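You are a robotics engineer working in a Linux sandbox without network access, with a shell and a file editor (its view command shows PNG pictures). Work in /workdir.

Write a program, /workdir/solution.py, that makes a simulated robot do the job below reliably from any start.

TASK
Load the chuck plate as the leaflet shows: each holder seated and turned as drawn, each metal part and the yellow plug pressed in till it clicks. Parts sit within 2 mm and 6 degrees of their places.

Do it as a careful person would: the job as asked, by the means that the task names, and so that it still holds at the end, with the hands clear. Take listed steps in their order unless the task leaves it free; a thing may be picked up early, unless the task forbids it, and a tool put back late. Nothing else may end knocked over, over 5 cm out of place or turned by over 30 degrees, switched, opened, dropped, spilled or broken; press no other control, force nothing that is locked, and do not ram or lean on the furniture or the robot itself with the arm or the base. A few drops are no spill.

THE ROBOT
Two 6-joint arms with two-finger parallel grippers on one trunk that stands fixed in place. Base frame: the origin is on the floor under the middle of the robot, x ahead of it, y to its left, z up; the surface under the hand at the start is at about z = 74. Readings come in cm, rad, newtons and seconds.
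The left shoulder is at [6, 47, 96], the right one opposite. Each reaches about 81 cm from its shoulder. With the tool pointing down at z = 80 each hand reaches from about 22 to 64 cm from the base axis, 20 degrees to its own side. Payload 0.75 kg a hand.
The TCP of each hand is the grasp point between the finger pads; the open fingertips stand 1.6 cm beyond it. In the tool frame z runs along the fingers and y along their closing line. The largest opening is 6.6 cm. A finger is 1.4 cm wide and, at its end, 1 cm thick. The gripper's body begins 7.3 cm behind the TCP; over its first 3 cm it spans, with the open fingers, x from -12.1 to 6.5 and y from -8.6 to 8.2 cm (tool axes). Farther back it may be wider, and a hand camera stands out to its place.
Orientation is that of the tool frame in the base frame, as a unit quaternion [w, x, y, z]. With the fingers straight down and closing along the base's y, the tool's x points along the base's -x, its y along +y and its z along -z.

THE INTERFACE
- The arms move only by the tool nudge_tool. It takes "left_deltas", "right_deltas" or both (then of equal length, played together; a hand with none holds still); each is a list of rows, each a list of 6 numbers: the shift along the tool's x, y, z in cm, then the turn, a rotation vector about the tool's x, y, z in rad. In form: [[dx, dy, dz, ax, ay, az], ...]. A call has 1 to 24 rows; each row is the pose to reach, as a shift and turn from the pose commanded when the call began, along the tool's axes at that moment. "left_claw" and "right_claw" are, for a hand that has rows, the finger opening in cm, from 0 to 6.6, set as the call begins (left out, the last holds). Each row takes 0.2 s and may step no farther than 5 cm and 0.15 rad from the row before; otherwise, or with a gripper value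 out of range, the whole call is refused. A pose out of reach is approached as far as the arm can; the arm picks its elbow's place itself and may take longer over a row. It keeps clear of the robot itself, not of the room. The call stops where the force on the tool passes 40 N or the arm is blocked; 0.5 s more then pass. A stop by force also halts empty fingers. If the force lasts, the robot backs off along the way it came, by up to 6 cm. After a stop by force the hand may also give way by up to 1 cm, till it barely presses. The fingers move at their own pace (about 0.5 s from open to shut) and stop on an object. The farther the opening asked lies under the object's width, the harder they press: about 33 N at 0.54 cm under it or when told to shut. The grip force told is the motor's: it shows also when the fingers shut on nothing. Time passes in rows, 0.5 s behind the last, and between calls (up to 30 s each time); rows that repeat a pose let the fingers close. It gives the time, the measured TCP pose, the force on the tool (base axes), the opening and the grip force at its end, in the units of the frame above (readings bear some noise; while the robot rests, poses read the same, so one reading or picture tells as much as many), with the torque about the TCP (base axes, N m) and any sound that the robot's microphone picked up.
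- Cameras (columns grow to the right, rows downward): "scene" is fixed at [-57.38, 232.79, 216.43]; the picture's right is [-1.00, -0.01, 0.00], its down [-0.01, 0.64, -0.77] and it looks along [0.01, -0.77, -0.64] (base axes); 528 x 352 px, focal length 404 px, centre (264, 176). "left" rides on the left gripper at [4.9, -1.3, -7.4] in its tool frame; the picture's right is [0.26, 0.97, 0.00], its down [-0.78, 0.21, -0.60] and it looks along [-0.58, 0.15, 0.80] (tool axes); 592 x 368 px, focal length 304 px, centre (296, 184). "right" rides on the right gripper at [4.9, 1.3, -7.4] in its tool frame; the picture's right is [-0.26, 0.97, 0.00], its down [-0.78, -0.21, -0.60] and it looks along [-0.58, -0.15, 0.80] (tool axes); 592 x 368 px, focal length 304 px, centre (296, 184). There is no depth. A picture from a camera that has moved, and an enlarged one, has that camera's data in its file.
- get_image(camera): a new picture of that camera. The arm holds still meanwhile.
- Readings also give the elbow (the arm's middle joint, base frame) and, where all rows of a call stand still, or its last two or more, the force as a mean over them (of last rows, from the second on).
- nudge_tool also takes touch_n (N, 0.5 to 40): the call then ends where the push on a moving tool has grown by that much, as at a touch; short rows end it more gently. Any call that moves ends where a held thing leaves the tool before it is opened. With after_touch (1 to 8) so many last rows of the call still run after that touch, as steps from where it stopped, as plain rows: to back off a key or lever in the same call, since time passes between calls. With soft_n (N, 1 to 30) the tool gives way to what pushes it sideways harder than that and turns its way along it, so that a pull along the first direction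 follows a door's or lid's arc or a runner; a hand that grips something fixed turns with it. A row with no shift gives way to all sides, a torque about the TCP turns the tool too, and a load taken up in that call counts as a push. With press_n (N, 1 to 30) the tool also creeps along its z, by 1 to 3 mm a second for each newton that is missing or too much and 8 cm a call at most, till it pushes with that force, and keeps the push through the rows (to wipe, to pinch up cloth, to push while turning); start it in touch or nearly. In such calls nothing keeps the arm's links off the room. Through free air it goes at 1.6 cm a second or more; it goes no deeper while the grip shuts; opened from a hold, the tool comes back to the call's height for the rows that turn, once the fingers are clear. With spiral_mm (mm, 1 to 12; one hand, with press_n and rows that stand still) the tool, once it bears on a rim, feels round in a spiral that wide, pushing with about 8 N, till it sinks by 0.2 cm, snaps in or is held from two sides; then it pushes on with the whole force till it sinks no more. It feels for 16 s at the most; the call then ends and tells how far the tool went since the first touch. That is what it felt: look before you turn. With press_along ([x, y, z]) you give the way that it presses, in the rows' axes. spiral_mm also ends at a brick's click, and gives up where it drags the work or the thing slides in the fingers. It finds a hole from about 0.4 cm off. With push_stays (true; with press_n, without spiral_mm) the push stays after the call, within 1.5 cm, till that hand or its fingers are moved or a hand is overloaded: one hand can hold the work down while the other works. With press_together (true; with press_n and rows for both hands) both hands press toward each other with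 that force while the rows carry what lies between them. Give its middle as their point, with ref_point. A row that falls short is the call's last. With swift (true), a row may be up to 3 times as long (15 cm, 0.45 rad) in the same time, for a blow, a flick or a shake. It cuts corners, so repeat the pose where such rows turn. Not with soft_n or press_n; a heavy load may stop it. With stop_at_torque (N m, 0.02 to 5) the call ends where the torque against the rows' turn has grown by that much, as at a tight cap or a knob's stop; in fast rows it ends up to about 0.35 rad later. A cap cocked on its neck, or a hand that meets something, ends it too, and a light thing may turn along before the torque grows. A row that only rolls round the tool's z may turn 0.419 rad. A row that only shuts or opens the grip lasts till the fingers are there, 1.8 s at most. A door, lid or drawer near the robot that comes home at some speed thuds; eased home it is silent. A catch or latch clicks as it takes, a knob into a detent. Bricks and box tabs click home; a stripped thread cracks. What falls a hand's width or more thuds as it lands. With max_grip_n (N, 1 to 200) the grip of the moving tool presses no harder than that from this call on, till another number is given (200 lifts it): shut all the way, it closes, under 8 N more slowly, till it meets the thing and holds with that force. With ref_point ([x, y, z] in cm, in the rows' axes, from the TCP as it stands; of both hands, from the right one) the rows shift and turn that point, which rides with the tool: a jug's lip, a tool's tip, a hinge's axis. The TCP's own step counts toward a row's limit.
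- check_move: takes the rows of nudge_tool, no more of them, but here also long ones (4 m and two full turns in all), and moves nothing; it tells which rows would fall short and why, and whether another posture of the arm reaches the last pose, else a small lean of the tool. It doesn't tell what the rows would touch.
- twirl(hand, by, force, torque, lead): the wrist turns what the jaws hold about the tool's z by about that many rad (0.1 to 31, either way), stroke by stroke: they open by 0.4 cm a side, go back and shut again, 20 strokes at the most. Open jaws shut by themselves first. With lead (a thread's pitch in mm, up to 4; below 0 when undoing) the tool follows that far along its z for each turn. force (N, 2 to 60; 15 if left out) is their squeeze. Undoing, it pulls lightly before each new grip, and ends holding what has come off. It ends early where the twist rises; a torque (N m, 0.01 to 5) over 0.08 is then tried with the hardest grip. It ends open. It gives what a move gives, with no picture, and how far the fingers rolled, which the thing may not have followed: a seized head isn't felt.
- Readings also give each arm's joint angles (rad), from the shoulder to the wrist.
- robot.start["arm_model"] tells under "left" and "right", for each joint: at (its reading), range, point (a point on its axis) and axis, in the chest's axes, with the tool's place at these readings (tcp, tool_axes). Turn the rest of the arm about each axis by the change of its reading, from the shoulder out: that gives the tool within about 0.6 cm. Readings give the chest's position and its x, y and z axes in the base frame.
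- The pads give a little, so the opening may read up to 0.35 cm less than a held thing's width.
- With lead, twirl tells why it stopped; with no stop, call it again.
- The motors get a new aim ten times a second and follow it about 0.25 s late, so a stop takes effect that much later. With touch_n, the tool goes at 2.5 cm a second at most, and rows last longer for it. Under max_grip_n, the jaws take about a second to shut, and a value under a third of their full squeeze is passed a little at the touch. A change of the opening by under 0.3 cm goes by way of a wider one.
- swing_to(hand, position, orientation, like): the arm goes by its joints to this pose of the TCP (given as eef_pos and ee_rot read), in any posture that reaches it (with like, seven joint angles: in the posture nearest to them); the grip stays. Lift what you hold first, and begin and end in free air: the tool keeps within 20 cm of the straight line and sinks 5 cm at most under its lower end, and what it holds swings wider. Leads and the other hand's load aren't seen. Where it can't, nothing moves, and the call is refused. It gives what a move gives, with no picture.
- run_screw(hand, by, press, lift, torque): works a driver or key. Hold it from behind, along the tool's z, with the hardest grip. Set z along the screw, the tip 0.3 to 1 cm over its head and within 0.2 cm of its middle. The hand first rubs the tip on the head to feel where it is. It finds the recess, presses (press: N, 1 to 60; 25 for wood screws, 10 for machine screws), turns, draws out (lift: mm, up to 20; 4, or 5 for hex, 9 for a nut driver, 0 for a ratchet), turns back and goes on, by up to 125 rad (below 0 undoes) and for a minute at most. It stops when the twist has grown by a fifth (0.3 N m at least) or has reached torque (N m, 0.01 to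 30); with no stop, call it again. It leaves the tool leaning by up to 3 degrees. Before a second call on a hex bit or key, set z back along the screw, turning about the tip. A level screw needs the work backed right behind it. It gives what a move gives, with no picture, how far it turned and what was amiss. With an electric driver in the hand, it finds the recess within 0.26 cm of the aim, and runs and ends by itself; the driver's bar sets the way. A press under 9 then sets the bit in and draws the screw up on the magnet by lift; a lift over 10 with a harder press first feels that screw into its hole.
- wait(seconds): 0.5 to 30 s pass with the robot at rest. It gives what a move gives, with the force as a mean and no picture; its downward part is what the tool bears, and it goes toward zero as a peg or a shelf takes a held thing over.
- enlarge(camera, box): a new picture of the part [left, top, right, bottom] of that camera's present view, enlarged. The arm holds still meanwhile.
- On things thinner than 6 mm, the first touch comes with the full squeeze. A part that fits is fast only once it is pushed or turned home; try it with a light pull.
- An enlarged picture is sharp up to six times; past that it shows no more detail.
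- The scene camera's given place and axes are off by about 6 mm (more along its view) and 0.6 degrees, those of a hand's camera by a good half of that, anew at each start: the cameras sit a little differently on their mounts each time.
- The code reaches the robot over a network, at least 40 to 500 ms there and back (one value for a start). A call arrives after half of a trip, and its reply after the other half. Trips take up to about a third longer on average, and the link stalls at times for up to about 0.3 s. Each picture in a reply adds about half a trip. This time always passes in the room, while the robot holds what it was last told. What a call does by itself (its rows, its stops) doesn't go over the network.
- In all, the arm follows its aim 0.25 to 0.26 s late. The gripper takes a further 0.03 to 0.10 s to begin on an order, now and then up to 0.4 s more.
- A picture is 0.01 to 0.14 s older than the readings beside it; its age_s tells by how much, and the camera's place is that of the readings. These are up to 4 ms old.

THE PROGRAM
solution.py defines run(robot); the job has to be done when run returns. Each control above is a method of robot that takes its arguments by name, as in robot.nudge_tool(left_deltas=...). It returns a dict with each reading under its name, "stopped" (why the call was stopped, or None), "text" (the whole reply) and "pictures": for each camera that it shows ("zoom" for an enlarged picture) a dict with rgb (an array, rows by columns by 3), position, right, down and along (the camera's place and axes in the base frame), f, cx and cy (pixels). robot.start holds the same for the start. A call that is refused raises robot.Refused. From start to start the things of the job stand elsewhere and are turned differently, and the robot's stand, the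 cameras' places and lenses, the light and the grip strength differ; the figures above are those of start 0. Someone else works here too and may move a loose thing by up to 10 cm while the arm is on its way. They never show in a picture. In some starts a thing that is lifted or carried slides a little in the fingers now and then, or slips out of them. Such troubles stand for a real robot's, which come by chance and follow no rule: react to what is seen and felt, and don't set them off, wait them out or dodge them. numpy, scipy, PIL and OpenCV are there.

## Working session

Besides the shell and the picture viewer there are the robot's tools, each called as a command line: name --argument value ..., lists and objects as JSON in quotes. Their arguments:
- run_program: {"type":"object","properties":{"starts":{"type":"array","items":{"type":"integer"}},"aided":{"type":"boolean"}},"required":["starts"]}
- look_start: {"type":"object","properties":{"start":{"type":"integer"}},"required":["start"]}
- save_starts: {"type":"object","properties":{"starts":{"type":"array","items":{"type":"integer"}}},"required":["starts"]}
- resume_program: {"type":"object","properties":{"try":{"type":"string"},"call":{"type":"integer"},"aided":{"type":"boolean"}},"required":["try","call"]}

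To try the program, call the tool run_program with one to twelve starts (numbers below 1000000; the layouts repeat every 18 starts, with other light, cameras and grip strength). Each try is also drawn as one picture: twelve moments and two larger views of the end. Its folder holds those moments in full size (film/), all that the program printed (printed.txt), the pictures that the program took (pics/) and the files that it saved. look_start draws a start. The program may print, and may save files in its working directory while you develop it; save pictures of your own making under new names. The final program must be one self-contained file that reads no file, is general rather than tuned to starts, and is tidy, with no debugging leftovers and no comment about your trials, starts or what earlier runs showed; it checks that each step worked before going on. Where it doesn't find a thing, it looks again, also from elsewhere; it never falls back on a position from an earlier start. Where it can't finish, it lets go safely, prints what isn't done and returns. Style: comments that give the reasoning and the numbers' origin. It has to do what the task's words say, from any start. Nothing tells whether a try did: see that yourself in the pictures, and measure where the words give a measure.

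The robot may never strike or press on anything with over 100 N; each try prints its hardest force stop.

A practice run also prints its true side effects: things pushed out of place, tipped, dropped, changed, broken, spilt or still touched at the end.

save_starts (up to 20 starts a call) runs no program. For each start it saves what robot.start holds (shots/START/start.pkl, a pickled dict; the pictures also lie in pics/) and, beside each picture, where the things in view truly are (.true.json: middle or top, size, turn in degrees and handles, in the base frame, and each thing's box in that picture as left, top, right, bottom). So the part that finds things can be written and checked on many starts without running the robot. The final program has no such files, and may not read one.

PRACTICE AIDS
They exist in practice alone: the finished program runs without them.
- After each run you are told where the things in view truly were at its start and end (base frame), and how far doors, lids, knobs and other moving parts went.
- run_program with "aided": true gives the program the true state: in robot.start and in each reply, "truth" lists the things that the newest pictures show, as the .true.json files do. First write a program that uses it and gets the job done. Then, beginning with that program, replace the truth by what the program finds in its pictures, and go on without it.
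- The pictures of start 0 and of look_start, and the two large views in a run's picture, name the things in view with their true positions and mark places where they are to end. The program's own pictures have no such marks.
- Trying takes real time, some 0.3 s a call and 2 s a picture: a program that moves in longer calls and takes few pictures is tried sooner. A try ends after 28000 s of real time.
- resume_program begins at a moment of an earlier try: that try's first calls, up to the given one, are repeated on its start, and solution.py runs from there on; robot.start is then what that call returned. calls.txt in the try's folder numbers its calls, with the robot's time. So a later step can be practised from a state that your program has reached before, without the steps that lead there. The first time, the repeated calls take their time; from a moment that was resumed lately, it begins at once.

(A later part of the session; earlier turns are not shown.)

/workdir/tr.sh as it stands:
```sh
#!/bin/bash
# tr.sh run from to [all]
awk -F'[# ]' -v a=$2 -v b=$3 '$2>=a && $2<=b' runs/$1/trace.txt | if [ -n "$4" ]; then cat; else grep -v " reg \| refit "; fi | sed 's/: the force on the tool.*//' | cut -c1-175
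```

```bash
cd /workdir && cat src/d_vision.py src/e_search.py
```

```text
# ----------------------------------------------------------------------------------------------
# Seeing.  The metal things mirror the table and the board, so their colours tell little, but
# their edges are sharp.  A search tries many poses against maps of edges; a fit then draws the
# best ones onto the edges to a fraction of a pixel.
# ----------------------------------------------------------------------------------------------

DIRECTIONS = 12             # edges are sorted by direction, in steps of 15 degrees
MAP_UNIT = 120              # a search holds dozens of maps, so they are kept as bytes
RANDOM = np.random.default_rng(0)


class Picture:
    def __init__(self, data):
        self.rgb, self.focal = data['rgb'], data['f']
        self.centre = np.array([data['cx'], data['cy']]) - 0.5      # pixel 0 spans 0 to 1
        self.size = np.array(self.rgb.shape[1::-1])

    def tone(self):
        """The root of the colours, in which an edge in the shade is as strong as a lit one."""
        return cv2.GaussianBlur(np.sqrt(self.rgb.astype(np.float32) / 255), (0, 0), 0.7)

    def project(self, seen):
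        return self.focal * seen[..., :2] / np.maximum(seen[..., 2:], 0.5) + self.centre

    def holds(self, pixels, margin=4):
        return ((pixels > margin) & (pixels < self.size - 1 - margin)).all(-1)


def across_edges(seen, tangents):
    """The normals in the picture of edges given in the camera's frame, scaled by foreshortening."""
    along = tangents[..., :2] - seen[..., :2] * tangents[..., 2:] / np.maximum(seen[..., 2:], 0.5)
    return along[..., ::-1] * [-1, 1]


def direction_of(normals):
    return np.round(np.arctan2(normals[..., 1], normals[..., 0]) / np.pi * DIRECTIONS
                    ).astype(int) % DIRECTIONS


def first_met(eye, points, screens, swell=-0.03):
    """As Solids.entry, for a list of solids with their poses."""
    share = np.ones(len(points))
    for solids, T in screens:
        back = inverse(T)
        share = np.minimum(share, solids.entry(carry(back, eye), carry(back, points), swell))
    return share


def screens_of(bodies):
    return [(body.shape.solids, body.pose) for body in bodies]


class Shot:
    """The pictures that a hand's camera took from one pose: the whole view, then enlargements."""

    def __init__(self, arm, picture, other_arm):
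        self.pictures = [Picture(picture)]
        self.pose, self.covariance = arm.camera()
        # The own fingers ride with the camera, so they are kept in its frame.
        self.fingers = [(solids, inverse(self.pose) @ T) for solids, T in arm.fingers()]
        self.others = other_arm.parts()

    def sees(self, points, screens):
        """Which points nothing hides.  The robot's parts are taken 1.5 mm larger for safety."""
        robot = [(solids, self.pose @ T) for solids, T in self.fingers] + self.others
        eye = self.pose[:3, 3]
        return np.minimum(first_met(eye, points, robot, 0.15), first_met(eye, points, screens)) >= 1

    def covers(self, points, screens, margin=4):
        """Which points lie in the whole view, with nothing in front of them."""
        seen, whole = carry(inverse(self.pose), points), self.pictures[0]
        covered = (seen[:, 2] > 2) & whole.holds(whole.project(seen), margin)
        covered[covered] = self.sees(points[covered], screens)
        return covered

    def edges(self, body, screens):
        """The numbers of the body's edge points that are in sight in the whole view."""
        some = body.shape.showing(carry(inverse(body.pose), self.pose[:3, 3]))
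        return some[self.covers(carry(body.pose, body.shape.points[some]), screens)]

    def edge_map(self, tolerance):
        """For each direction and pixel, how much an edge there speaks for a pose.

        A clear edge within the tolerance counts about 0.7.  The mean of the surroundings is taken
        off, so that print and clutter count no more than a blank, or what the fingers hide.
        """
        picture = self.pictures[0]
        tone = picture.tone()
        gx, gy = (cv2.Sobel(tone, -1, *order) / 8 for order in ((1, 0), (0, 1)))
        xx, yy, xy = (gx * gx).sum(2), (gy * gy).sum(2), (gx * gy).sum(2)
        strength, angle = np.sqrt(xx + yy), np.arctan2(2 * xy, xx - yy) / 2
        # The grain sets the median, and an edge is to stand well above it.
        strength = strength ** 2 / (strength ** 2 + (0.006 + 2 * np.median(strength)) ** 2)
        hidden = np.zeros(tone.shape[:2], np.uint8)
        for solids, T in self.fingers:
            for corners in solids.corners:
                outline = picture.project(carry(T, corners)).astype(np.int32)
                cv2.fillConvexPoly(hidden, cv2.convexHull(outline), 1)
        free = 1 - cv2.dilate(hidden, np.ones((15, 15), np.uint8))
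        free[[0, -1]] = free[:, [0, -1]] = 0
        reach = cv2.getStructuringElement(cv2.MORPH_ELLIPSE, (2 * tolerance - 1,) * 2)
        layers = np.zeros((DIRECTIONS, *free.shape), np.int8)
        for k, layer in enumerate(layers):
            match = free * strength * cv2.pow(np.cos(angle - k * np.pi / DIRECTIONS), 20)
            match = cv2.GaussianBlur(cv2.dilate(match, reach), (0, 0), 0.5 * tolerance)
            match -= cv2.blur(match, (12 * tolerance + 9,) * 2)
            layer[:] = np.rint(MAP_UNIT * free * match)
        return layers

    def evidence(self, edge_map, points, tangents, shifts):
        """The map's value at each edge point, for each shift of the points: (..., shifts)."""
        picture, back = self.pictures[0], inverse(self.pose)
        seen = carry(back, points).astype(np.float32)
        layer = direction_of(across_edges(seen, tangents @ back[:3, :3].T))
        shifts = (shifts @ back[:3, :3].T).astype(np.float32)
        scale = picture.focal / np.maximum(seen[..., 2:] + shifts[:, 2], 0.5)
        column, row = (np.clip((seen[..., k, None] + shifts[:, k]) * scale
                               + np.float32(picture.centre[k] + 0.5), 0, picture.size[k] - 1
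                               ).astype(np.int32) for k in (0, 1))
        width, height = picture.size
        row += (layer * height).astype(np.int32)[..., None]
        return edge_map.take(row * int(width) + column) * np.float32(1 / MAP_UNIT)


def nearest_edges(tone, pixels, normals, reach):
    """How far along each normal the picture's edge lies, and how clear it is (0 to 1)."""
    steps = np.arange(-reach - 1, reach + 1.01, 0.5)
    profile = 0
    for aside in (-1.2, 0, 1.2):                     # three parallel lines even out the grain
        at = pixels + aside * normals[:, ::-1] * [-1, 1]
        at = (at[:, None] + steps[:, None] * normals[:, None]).astype(np.float32)
        profile = profile + cv2.remap(tone, at, None, cv2.INTER_LINEAR,
                                      borderMode=cv2.BORDER_REPLICATE) / 3
    slope = norm(profile[:, 2:] - profile[:, :-2])
    left, middle, right, steps = slope[:, :-2], slope[:, 1:-1], slope[:, 2:], steps[2:-2]
    merit = ((middle >= right) & (middle > left)) * np.minimum(middle, 0.06) * np.exp(
        -(steps / reach) ** 2)
    best = np.arange(len(pixels)), merit.argmax(1)
    peak = 0.25 * (left - right)[best] / np.minimum((left - 2 * middle + right)[best], -1e-6)
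    clear = np.clip((middle[best] - 0.006) / 0.03, 0, 1) * (merit[best] > 0)
    return steps[best[1]] + np.clip(peak, -0.25, 0.25), clear


def fit(shots, bodies, free, screens, reaches=(5, 4, 3, 2, 2, 1.5)):
    """Draws the bodies' edges onto those of the shots, by least squares.

    `free` gives the prior covariance of each shot or body that may move.  Each of these gets
    `covariance` (afterwards) and `measured` (by the pictures alone).  Each body gets `seen`, the
    length of its edges in sight over all shots, and `found`, how much of that lies on an edge.
    """
    slots = {item: slice(6 * k, 6 * k + 6) for k, item in enumerate(free)}
    priors = {item: item.pose for item in free}
    tones = {picture: picture.tone() for shot in shots for picture in shot.pictures}
    for count, reach in enumerate(reaches):
        if count in (0, len(reaches) // 2):
            sight = {(shot, body): shot.edges(body, screens + screens_of(
                [other for other in bodies if other is not body]))
                for shot in shots for body in bodies}
        normal, pull = np.zeros((6 * len(free),) * 2), np.zeros(6 * len(free))
        for body in bodies:
            body.seen = body.found = 1e-6
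        for (shot, body), some in sight.items():
            relative = inverse(shot.pose) @ body.pose
            for picture in shot.pictures[::-1]:      # each point counts in its largest picture
                seen = carry(relative, body.shape.points[some])
                shown = picture.holds(picture.project(seen))
                used, seen, some = some[shown], seen[shown], some[~shown]
                if not len(used):
                    continue
                normals = across_edges(seen, body.shape.tangents[used] @ relative[:3, :3].T)
                lengths, normals = body.shape.lengths[used] * norm(normals), unit(normals)
                pixels_per_cm = picture.focal / seen[:, 2]
                # Roundings and small errors of the shapes take up more pixels in a close view.
                blur = np.sqrt(1 + (np.median(pixels_per_cm) / 30) ** 2)
                offsets, clear = nearest_edges(tones[picture], picture.project(seen), normals,
                                               reach * blur)
                body.seen += lengths.sum()
                body.found += (lengths * np.minimum(2 * clear, 1))[np.abs(offsets) < blur].sum()
                # About eight pixels of an edge make one measurement that is good to half a pixel.
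                weights = (clear * np.minimum(lengths * pixels_per_cm / 8, 1) / (0.5 * blur) ** 2
                           / (1 + (offsets / (0.3 * reach * blur)) ** 2))
                slopes = pixels_per_cm[:, None] * np.c_[
                    normals, -(normals * seen[:, :2]).sum(1) / seen[:, 2]] @ shot.pose[:3, :3].T
                points, rows = carry(shot.pose, seen), np.zeros((len(used), len(pull)))
                for item, sign in ((body, 1), (shot, -1)):
                    if item in free:
                        rows[:, slots[item]] = sign * np.c_[
                            slopes, np.cross(points - item.pose[:3, 3], slopes)]
                normal += rows.T @ (rows * weights[:, None])
                pull += rows.T @ (weights * offsets)
        for item, slot in slots.items():
            item.measured = inverse(normal[slot, slot] + 1e-4 * np.eye(6))
            normal[slot, slot] += inverse(free[item])
            pull[slot] += inverse(free[item]) @ step_between(item.pose, priors[item])
        covariance = inverse(normal)
        for item, slot in slots.items():
            item.pose = stepped(item.pose, (covariance @ pull)[slot])
            item.covariance = covariance[slot, slot]


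def home_in(merit, start, covariance, count=1500):
    """The best pose near `start`, by sampling ever more narrowly round the best samples so far."""
    steps = RANDOM.multivariate_normal(np.zeros(6), covariance, count)
    information = inverse(covariance)
    for shrink, tolerance in ((0.3, 5), (0.2, 5), (0.12, 3), (0.08, 3), (0.04, 2), (0.02, 2)):
        merits = merit(stepped(start, steps), tolerance)
        # Among poses that do about equally well, the one nearer to the start is preferred.
        merits -= 0.01 * np.abs(merits).max() * ((steps @ information) * steps).sum(1) / 2
        best = steps[np.argsort(-merits)[:count // 60]]
        steps = best[RANDOM.integers(len(best), size=count)] + RANDOM.multivariate_normal(
            np.zeros(6), shrink ** 2 * covariance + 0.2 * np.cov(best.T), count)
        steps[:len(best)] = best
    return stepped(start, best[0])


# ----------------------------------------------------------------------------------------------
# Searching for things in shots whose cameras are tied to the board.
# ----------------------------------------------------------------------------------------------

TABLE = Solids([box(200, 200, (TABLE_Z - 30, TABLE_Z))])
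HALF_TURN = pose(axes=about(EZ, np.pi))     # every loose thing looks and fits the same after this

# The ways to rest on a flat face: upright, upside down, and on either side.
RESTING = np.vstack([yaws(180), yaws(180) @ about(EX, np.pi),
                     yaws() @ about(EY, np.pi / 2), yaws() @ about(EX, np.pi / 2)])
# All other ways, as when a thing leans on another.
LEANING = np.vstack([yaws(360, 20) @ about(EY, tilt * DEG) @ spin for tilt in (20, 40, 60, 80, 105)
                     for spin in yaws(180, 22.5)])


def difference(A, B):
    """The distance and the angle between two poses of a loose thing."""
    steps = step_between(A, np.array([B, B @ HALF_TURN]))
    return norm(steps[0, :3]), norm(steps[:, 3:]).min()


def gaps(points, obstacles, within=3.0):
    """The least distance of each set of points from the obstacles, which are solids with poses."""
    columns = np.ascontiguousarray(points.reshape(-1, 3).T, np.float32)
    least = np.full(columns.shape[1], within, np.float32)
    for solids, T in obstacles:
        bounds, back = carry(T, solids.bounds), inverse(T).astype(np.float32)
        some = inside(columns, bounds.min(0) - within, bounds.max(0) + within)
        if len(some):
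            local = back[:3, :3] @ columns[:, some] + back[:3, 3:]
            least[some] = np.minimum(least[some], solids.gaps(local, within))
    return least.reshape(points.shape[:-1]).min(-1)


class Search:
    """Looks among those edges in the shots that the known bodies do not account for."""

    def __init__(self, shots, known):
        self.shots, self.known, self.screens, self.maps = shots, known, screens_of(known), {}

    def know(self, body):
        self.known = self.known + [body]
        self.screens = screens_of(self.known)
        for key in self.maps:
            self.erase([body], *key)

    def edge_map(self, shot, tolerance):
        if (shot, tolerance) not in self.maps:
            self.maps[shot, tolerance] = shot.edge_map(tolerance)
            self.erase(self.known, shot, tolerance)
        return self.maps[shot, tolerance]

    def erase(self, bodies, shot, tolerance):
        """Makes the bodies' own edges count for nothing in one of the maps."""
        whole, layers = shot.pictures[0], self.maps[shot, tolerance]
        taken = np.zeros(layers.shape, np.uint8)
        for body in bodies:
            T, some = inverse(shot.pose) @ body.pose, shot.edges(body, self.screens)
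            seen = carry(T, body.shape.points[some])
            tangents = body.shape.tangents[some] @ T[:3, :3].T
            layer = direction_of(across_edges(seen, tangents))
            for share, beside in itertools.product((-1 / 3, 0, 1 / 3), (-1, 0, 1)):
                pixels = whole.project(seen + share * body.shape.lengths[some, None] * tangents)
                column, row = np.clip(pixels.round().astype(int), 0, whole.size - 1).T
                taken[(layer + beside) % DIRECTIONS, row, column] = 1
        reach = cv2.getStructuringElement(cv2.MORPH_ELLIPSE, (2 * tolerance + 3,) * 2)
        taken = np.array([cv2.dilate(layer, reach) for layer in taken], bool)
        layers[taken] = np.minimum(layers[taken], 0)

    def ground(self, places):
        """The points on the table, or on what is known to stand on it, below the places."""
        places = places * [1, 1, 0] + TABLE_Z * EZ
        above = places.mean(0) + 2000 * EZ
        return places + np.outer(1 - first_met(above, places, self.screens, 0), 2000 * EZ)

    def sweep(self, shape, turns, places, count, tile=8.0):
        """Tries the shape in each turn on each place; yields the best poses, spot by spot."""
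        rises = -(shape.corners @ turns[:, 2].T).min(0)
        merits = np.zeros((len(turns), len(places)), np.float32)
        tiles = np.floor(places[:, :2] / tile) @ [1000, 1]
        for shot in self.shots:
            covered = (shot.covers(places + 2 * EZ, self.screens)
                       | shot.covers(places + 8 * EZ, self.screens, -20))
            for number in np.unique(tiles[covered]):
                some = covered & (tiles == number)
                middle = places[some].mean(0)
                eyes = (shot.pose[:3, 3] - middle - 3 * EZ) @ turns
                picked, lengths = shape.sketch(eyes, 40)
                points = carry(pose(middle + np.outer(rises, EZ), turns), shape.points[picked])
                merits[:, some] += lengths[:, None] * shot.evidence(
                    self.edge_map(shot, 5), points, shape.tangents[picked] @ turns.swapaxes(1, 2),
                    places[some] - middle).sum(1)
        for _ in range(count):
            near = np.nonzero(norm((places - places[merits.max(0).argmax()])[:, :2]) < 2.5)[0]
            rivals = []
            for k in np.argsort(-merits[:, near].max(1))[:40]:
                guess = pose(places[near[merits[k, near].argmax()]] + rises[k] * EZ, turns[k])
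                if len(rivals) < 4 and all(difference(guess, T)[1] > 35 * DEG for T in rivals):
                    rivals.append(guess)
            merits[:, near] = -np.inf
            yield rivals

    def merit(self, shape, near):
        """A function that rates poses close to `near`."""
        views = []
        for shot in self.shots:
            [some], [length] = shape.sketch(carry(inverse(near), shot.pose[None, :3, 3]), 60)
            some = some[shot.covers(carry(near, shape.points[some]), self.screens)]
            if len(some) > 6:
                views.append((shot, shape.points[some], shape.tangents[some], length))
        # The mean over all edges in sight, but a few cm of them cannot make it high.
        total = 20 + sum(length * len(points) for _, points, _, length in views)
        return lambda poses, tolerance: sum((length / total * shot.evidence(
            self.edge_map(shot, tolerance), carry(poses, points),
            tangents @ poses[:, :3, :3].swapaxes(1, 2), np.zeros((1, 3))).sum((1, 2))
            for shot, points, tangents, length in views), np.zeros(len(poses)))

    def refine(self, shape, guess, spread):
        """A body at the best pose near the guess, with its merit."""
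        body = Body(shape, home_in(self.merit(shape, guess), guess, spread, 360))
        fit(self.shots, [body], {body: spread / 3}, self.screens, (3, 2, 2, 1.5))
        body.merit = self.merit(shape, body.pose)(body.pose[None], 2)[0]
        return body

    def colour(self, shape, at):
        """The median colour of a shape's faces over all shots."""
        colours, inner = [np.zeros((1, 3))], carry(at, 0.75 * shape.points[::4])
        for shot in self.shots:
            whole, seen = shot.pictures[0], inner[shot.covers(inner, self.screens)]
            column, row = whole.project(carry(inverse(shot.pose), seen)).round().astype(int).T
            colours.append(whole.rgb[row, column])
        return np.median(np.vstack(colours), axis=0)

    def gap(self, kind, at):
        """How far a thing floats over its footing.  The board's solids lack their bores."""
        points = carry(at, kind.skin)
        points = points[norm((points[:, None] - BORES)[..., :2]).min(1) > 1.2]
        return gaps(points, self.screens + [(TABLE, pose())])

    def best_of(self, kind, guesses):
        """The thing that the guesses lead to, if its edges, colour and footing all agree."""
        shape, flat, loose = kind.shape, doubt([0.5, 0.5, 0.1], [1, 1, 8]), doubt(0.4, 7)
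        bodies = [self.refine(shape, guess, flat if np.abs(guess[2, :3]).max() > 0.999 else loose)
                  for guess in guesses
                  if self.gap(kind, guess) > -2 and kind.coloured(self.colour(shape, guess))]
        if not bodies or max(body.merit for body in bodies) < 0.12:
            return None
        # A holder looks much the same a quarter turn on, and a part upside down.
        twin = about(EZ, np.pi / 2) if kind is HOLDER else about(EX, np.pi)
        for axes, spread in ((np.eye(3), loose), (twin, loose / 9), (np.eye(3), loose)):
            best = max(bodies, key=lambda body: body.merit)
            bodies.append(self.refine(shape, best.pose @ pose(axes=axes), spread))
        best = max(bodies, key=lambda body: body.merit)
        best.kind = kind
        # True matches have a merit of 0.24 or more and about 0.75 of their edges found.
        if (best.merit > 0.2 and best.found > max(0.62 * best.seen, 30)
                and abs(self.gap(kind, best.pose)) < 0.6
                and kind.coloured(self.colour(shape, best.pose))):
            return best

    def busy_spots(self, places, count):
        """The places above which most edges are left unexplained."""
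        points, total, views = places + 4 * EZ, 0, 1
        for shot in self.shots:
            whole = shot.pictures[0]
            busy = cv2.blur((self.edge_map(shot, 2) > 0.35 * MAP_UNIT).mean(0), (25, 25)).clip(0)
            pixels = whole.project(carry(inverse(shot.pose), points)).round().astype(int)
            column, row = np.clip(pixels, 0, whole.size - 1).T
            covered = shot.covers(points, self.screens)
            total, views = total + covered * np.sqrt(busy[row, column]), views + covered
        merits = total / views * (gaps(points[:, None], self.screens) > 2)
        for _ in range(count):
            spot = places[merits.argmax()]
            merits[norm((places - spot)[:, :2]) < 5] = -1
            yield spot

    def sockets(self, kind):
        """Yields the likeliest pose in a bore or a holder, where a sweep would pass it over."""
        if kind in SEATS:
            groups = [pose(bore + SEATS[kind] * EZ, yaws(180)) for bore in BORES]
        else:
            groups = [in_holder(kind, body.pose[None])
                      for body in self.known if body.kind is HOLDER]
        rated = [(merit, T) for poses in groups
                 for merit, T in zip(self.merit(kind.shape, poses[0])(poses, 3), poses)]
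        yield [T for merit, T in sorted(rated, key=lambda pair: -pair[0])[:1] if merit > 0.15]

    def things(self, wanted, places):
        """Finds what it can of the wanted things, a list of kinds: at rest, then leaning."""
        wanted, found = list(wanted), []

        def gather(guess):
            for kind in sorted(set(wanted), key=KINDS.index):
                for guesses in guess(kind):
                    body = self.best_of(kind, guesses)
                    if body:
                        self.know(body)
                        found.append(body)
                        wanted.remove(kind)
                    if kind not in wanted:
                        break

        gather(lambda kind: self.sweep(kind.shape, RESTING, self.ground(places), 10))
        for _ in range(len(wanted)):
            gather(self.sockets)
        steps, turns = np.arange(-3, 3.1), np.vstack([RESTING, LEANING])
        for x, y, _ in self.busy_spots(places, 6) if wanted else ():
            near = grid(x + steps, y + steps, [TABLE_Z, 0, 1.5, 3, 4.9])
            gather(lambda kind: self.sweep(kind.shape, turns, near, 1))
        return found

    def leaflet(self, shape):
        """The leaflet's stand behind the board, or None."""
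        places = grid(np.arange(22, 50.0), np.arange(-30, 31.0), [TABLE_Z])
        guesses = self.sweep(shape, about(EZ, np.arange(-40, 41, 2) * DEG), places, 3)
        best = max((self.refine(shape, rivals[0], doubt([0.7, 0.7, 0.05], [0.3, 0.3, 1.5]))
                    for rivals in guesses), key=lambda body: body.merit)
        return best if best.found > max(0.5 * best.seen, 50) else None


def slit_faces(at):
    """Points on the slit block's two broad faces: (face, half, across, along)."""
    points = grid([1, -1], [1, -1], np.arange(-1.8, 1.9, 0.12), np.arange(0.3, 4.8, 0.1))
    points = np.c_[points[:, 0] * (PART_X + 0.05), points[:, 2], points[:, 1] * points[:, 3]]
    return carry(at, points).reshape(2, 2, 31, -1, 3)


def slit_marks(shot, at, screens):
    """How strongly the upper and the lower half of the block show stripes at the slits' pitch."""
    face = slit_faces(at)[int(carry(inverse(at), shot.pose[:3, 3])[0] < 0)]
    if not shot.covers(face.reshape(-1, 3), screens).all():
        return np.zeros(2)
    seen = carry(inverse(shot.pose), face.reshape(62, -1, 3))
    largest = [each for each in shot.pictures if each.holds(each.project(seen)).all()][-1]
    pixels = largest.project(seen).astype(np.float32)
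    values = cv2.remap(largest.tone(), pixels, None, cv2.INTER_LINEAR)
    # Differences along the block take out its shading, and the window its ends.
    slopes = np.diff(values.reshape(2, 31, -1, 3).mean((1, 3)))
    wave = np.exp(2j * np.pi * 0.1 / SLIT_PITCH * np.arange(slopes.shape[1]))
    return np.abs(slopes @ (wave * np.hanning(len(wave)))) ** 2
```

```bash
cd /workdir && ./tr.sh 038_start95 274 282; echo; ./tr.sh 038_start95 74 80; echo; ./tr.sh 038_start107 44 51; ls runs/038_start95 | head -20
```

```text
#274   TEXT head pan, tilt: [-0.286, 0.728]
#274    mv r 8 t656 q [0.5  1.68 0.97] off [0.02 -0.08 0.11|-0.2 -0.1 0.3] F [ 2. -1.  4.] b0.57 w 6.59 
#275 UNREG right 0.90 23.60 [0.00 0.00 0.00|0.0 0.0 0.0]
#276   TEXT head pan, tilt: [-0.286, 0.728]
#276    mv r 7 t661 q [0.54 1.7  0.9 ] off [0.00 -0.07 0.06|0.0 -0.4 0.0] F [2. 1. 4.] b0.58 w 6.59 
#277   TEXT head pan, tilt: [-0.286, 0.728]
#277    mv r 1 t662 q [0.55 1.69 0.92] off [0.04 -0.03 0.04|-0.2 0.2 -0.1] F [-11.  -0.   3.] b0.58 w 4.87 [0. 0. 0.]
#278   TEXT head pan, tilt: [-0.286, 0.728]
#278    mv r 13 t666 q [0.44 1.64 1.07] off [0.06 0.02 -0.08|-0.1 0.1 -0.2] F [  2.  -0. -14.] b0.79 w 4.87 
#279 UNREG right 0.95 20.24 [0.00 0.00 0.00|0.0 0.0 0.0]
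#279 route right 2
#280   TEXT head pan, tilt: [-0.286, 0.728]
#280    mv r 7 t670 q [0.2  1.64 1.33] off [0.00 0.01 0.05|-0.1 0.1 0.2] F [  7.   0. -10.] b0.69 w 4.87 
#281   TEXT head pan, tilt: [-0.286, 0.728] heard: thud stopped in row 9 (right hand): the held thing left the tool; the commanded pose is now the measured one
#281    mv r 16 t673 q [0.22 1.64 1.28] off [0.00 0.00 0.00|0.0 0.0 0.0] F [ 1. -1. -2.] b0.70 w 4.08 
#281 PRINT the dovetail punch slipped out of the fingers
#281 PRINT the dovetail punch has not reached its place
#281 route right 1
#282   TEXT head pan, tilt: [-0.286, 0.728]
#282    mv r 9 t677 q [0.11 1.63 1.33] off [-0.09 -0.11 0.36|0.1 0.1 -0.1] F [-1.  1. -7.] b0.45 w 4.08 

#75   TEXT head pan, tilt: [-0.286, 0.728]
#75    mv l 8 t222 q [0.83 1.09 0.86] off [-0.05 0.09 0.01|0.1 0.1 -0.1] F [-15.   1.   1.] b0.74 w 6.56 
#77   TEXT head pan, tilt: [-0.286, 0.728]
#77    mv l 10 t225 q [0.91 1.   0.88] off [-0.04 0.12 -0.01|0.0 -0.4 0.1] F [-18.   0.   2.] b0.76 w 6.56 
#78   TEXT head pan, tilt: [-0.286, 0.728]
#78    mv l 1 t227 q [0.92 0.99 0.88] off [-0.01 0.08 -0.00|-0.0 -0.2 0.1] F [-19.   1.   3.] b0.76 w 5.59 [0. 0. 0.]
#79   TEXT head pan, tilt: [-0.286, 0.728] stopped in row 12 (left hand): the held thing left the tool; the commanded pose is now the measured one
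#79    mv l 13 t230 q [0.83 0.94 0.99] off [0.00 0.00 0.00|0.0 0.0 0.0] F [1. 1. 3.] b0.94 w 4.76 
#79 PRINT the holder slipped out of the fingers
#79 route left 1
#80   TEXT head pan, tilt: [-0.286, 0.728]
#80    mv l 13 t234 q [0.62 1.   1.13] off [0.07 0.09 -0.34|0.1 0.3 0.2] F [18.  0. -0.] b0.70 w 4.76 

#44    mv l 8 t176 q [0.64 1.33 1.21] off [-0.03 -0.01 -0.04|-0.2 -0.1 -0.1] F [ 3. -0.  4.] b0.65 w 6.60 
#46    mv l 6 t178 q [0.68 1.36 1.15] off [-0.04 0.00 -0.05|0.1 0.0 -0.2] F [1. 0. 4.] b0.66 w 6.60 
#47    mv l 1 t180 q [0.68 1.36 1.16] off [-0.11 -0.08 -0.05|0.0 0.3 0.2] F [ 1. -0. -4.] b0.66 w 4.97 [0. 0. 0.]
#48    mv l 13 t183 q [0.6  1.29 1.31] off [-0.07 -0.00 -0.04|0.2 0.3 -0.1] F [  3.   0. -12.] b0.79 w 4.99 
#49 PLAN lder 5.5 [l5.0 HELD[ 0.  -0.1  5.1] 2>2 b0.79>0.77 e1.29>1.38@1,14]
#49 route left 2
#50   TEXT stopped in row 5 (left hand): the held thing left the tool; the commanded pose is now the measured one
#50    mv l 5 t187 q [0.47 1.29 1.43] off [0.00 0.00 0.00|0.0 0.0 0.0] F [-4. -1. -1.] b0.74 w 4.16 
#50 PRINT the holder slipped out of the fingers
#50 PRINT the holder has not reached its place
#50 route left 1
#51    mv l 11 t191 q [0.34 1.52 1.39] off [0.18 -0.07 0.18|-0.3 -0.4 -0.0] F [12. -0. -1.] b0.54 w 4.16 
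calls.txt
cp_126.pkl
cp_165.pkl
cp_179.pkl
cp_207.pkl
cp_237.pkl
cp_270.pkl
cp_294.pkl
cp_322.pkl
cp_344.pkl
cp_37.pkl
cp_372.pkl
cp_400.pkl
cp_70.pkl
cp_91.pkl
film
film.png
pics
printed.txt
solution.py
```

```bash
cd /workdir && for d in runs/03[3-8]_*; do [ -f $d/trace.txt ] && grep "HELD\|slipped out\|RESTS" $d/trace.txt | awk -v d=$(basename $d) '/HELD/{ if(h)print d,h,"-> again"; match($0,/HELD\[[^]]*\]/); h=$1" "$3" "$5" "substr($0,RSTART,RLENGTH); next} /slipped/{ print d,(h?h:$1" regular "$4" "$5),"-> SLIP",$1; h=""; next} /RESTS/{ if(h)print d,h,"-> ok"; h=""}'; done | cut -c1-110
```

```text
033_start34 #244 regular holder slipped -> SLIP #244
033_start34 #342 regular brass comb -> SLIP #342
033_start34 #342 regular brass comb -> SLIP #342
033_start34 #413 regular brass comb -> SLIP #413
033_start34 #413 regular brass comb -> SLIP #413
033_start34 #473 lock [r2.5 HELD[-0.1 -0.1  2.7] -> ok
033_start45 #87 regular holder slipped -> SLIP #87
033_start45 #87 regular holder slipped -> SLIP #87
033_start45 #172 regular holder slipped -> SLIP #172
033_start45 #172 regular holder slipped -> SLIP #172
034_start57 #51 regular holder slipped -> SLIP #51
034_start57 #112 lder [r5.0 HELD[ 0.1 -0.1  2.8] -> ok
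034_start57 #160 lder [l5.0 HELD[ 0. -0.  3.] -> ok
034_start57 #237 unch [r4.9 HELD[-0.   0.1  0.8] -> ok
034_start57 #302 comb [r4.9 HELD[0.  0.1 1.1] -> ok
034_start57 #340 plug [r2.2 HELD[0.2 0.2 2. ] -> ok
034_start69 #55 lder [r5.0 HELD[ 0.  -0.1  2.7] -> ok
034_start69 #90 lder [l5.0 HELD[-0.1 -0.1  3.3] -> ok
034_start69 #123 lder [r5.0 HELD[ 0.  -0.4  3.2] -> ok
034_start71 #120 lder [r5.5 HELD[-1.7  0.4  2.3] -> ok
035_start72 #196 lder [l5.6 HELD[0. 0. 3.] -> ok
035_start72 #230 regular holder slipped -> SLIP #230
035_start72 #230 regular holder slipped -> SLIP #230
035_start72 #258 lder [l5.0 HELD[0.  0.1 3.3] -> ok
035_start77 #121 lder [r5.0 HELD[0.  1.4 3.8] -> ok
035_start79 #93 lder [l5.6 HELD[-0.   0.   2.7] -> ok
035_start82 #81 regular holder slipped -> SLIP #81
035_start82 #81 regular holder slipped -> SLIP #81
035_start86 #229 comb [r4.9 HELD[-0.4 -0.  -0.9] -> ok
036_start73 #51 lder [l5.0 HELD[ 0.  -0.9  4.9] -> ok
036_start78 #212 lder [l5.0 HELD[-0.   0.2  2.9] -> ok
036_start78 #245 comb [r2.5 HELD[-0.  -0.2  1.1] -> ok
036_start78 #315 comb [l4.9 HELD[-0.   0.   1.3] -> ok
036_start81 #227 lock [l2.5 HELD[-0.2 -0.1  1. ] -> again
036_start81 #227 lock [l2.5 HELD[-0.2 -0.1  1. ] -> again
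036_start81 #227 lock [l2.5 HELD[-0.2 -0.1  1. ] -> ok
036_start83 #114 lder [r5.0 HELD[0.1 0.2 1.2] -> ok
036_start85 #125 lder [l5.6 HELD[-0.3  0.1  2.6] -> ok
037_start102 #144 lder [l5.6 HELD[ 0.1 -0.2  2.3] -> ok
037_start102 #273 comb [r4.9 HELD[-0.4  0.1  0.1] -> ok
037_start106 #143 lder [l5.0 HELD[-0.  -0.   1.9] -> ok
037_start96 #58 lder [l5.0 HELD[-0.  -0.1  2.8] -> ok
037_start96 #200 regular holder slipped -> SLIP #200
037_start98 #47 lder [l5.0 HELD[-0.   0.   2.9] -> ok
037_start98 #117 lder [r5.6 HELD[-1.1 -0.1  2.4] -> ok
037_start98 #222 regular slit block -> SLIP #222
037_start98 #338 plug [r2.2 HELD[0.3 0.2 1.2] -> ok
037_start99 #82 lder [l5.0 HELD[0.  0.  2.9] -> ok
037_start99 #222 lock [r2.5 HELD[-0.  -0.2  1.3] -> ok
038_start101 #174 lder [r5.0 HELD[0.  0.4 2.2] -> again
038_start101 #179 lder [r5.0 HELD[0.  0.4 2.8] -> ok
038_start103 #121 lder [l5.6 HELD[0.  0.  2.8] -> ok
038_start103 #157 lock [r2.5 HELD[0.1 0.  1.3] -> ok
038_start103 #218 comb [r4.9 HELD[ 0.2 -0.1  1.7] -> ok
038_start104 #228 comb [r4.9 HELD[-0.4 -0.1 -0.7] -> ok
038_start107 #49 lder [l5.0 HELD[ 0.  -0.1  5.1] -> SLIP #50
038_start107 #112 lder [l5.0 HELD[ 0. -0.  3.] -> ok
038_start107 #145 regular holder slipped -> SLIP #145
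038_start107 #170 lder [r5.5 HELD[-2.1  0.3  2.3] -> ok
038_start90 #52 lder [l5.0 HELD[0.  0.1 2.7] -> ok
038_start90 #171 lder [l5.6 HELD[-0.5  0.1  2.1] -> ok
038_start95 #47 lder [l5.0 HELD[ 0.1 -0.   4.4] -> ok
038_start95 #79 regular holder slipped -> SLIP #79
038_start95 #138 lder [r5.0 HELD[-0.   1.7  3.4] -> ok
038_start95 #194 lock [r4.9 HELD[0.1 0.  1.5] -> ok
038_start95 #251 lock [r2.5 HELD[ 0.1 -0.5  1.4] -> ok
038_start95 #281 regular dovetail punch -> SLIP #281
038_start97 #218 lock [r2.5 HELD[-0.1  0.2  1.5] -> ok
038_start97 #284 regular dovetail punch -> SLIP #284
```

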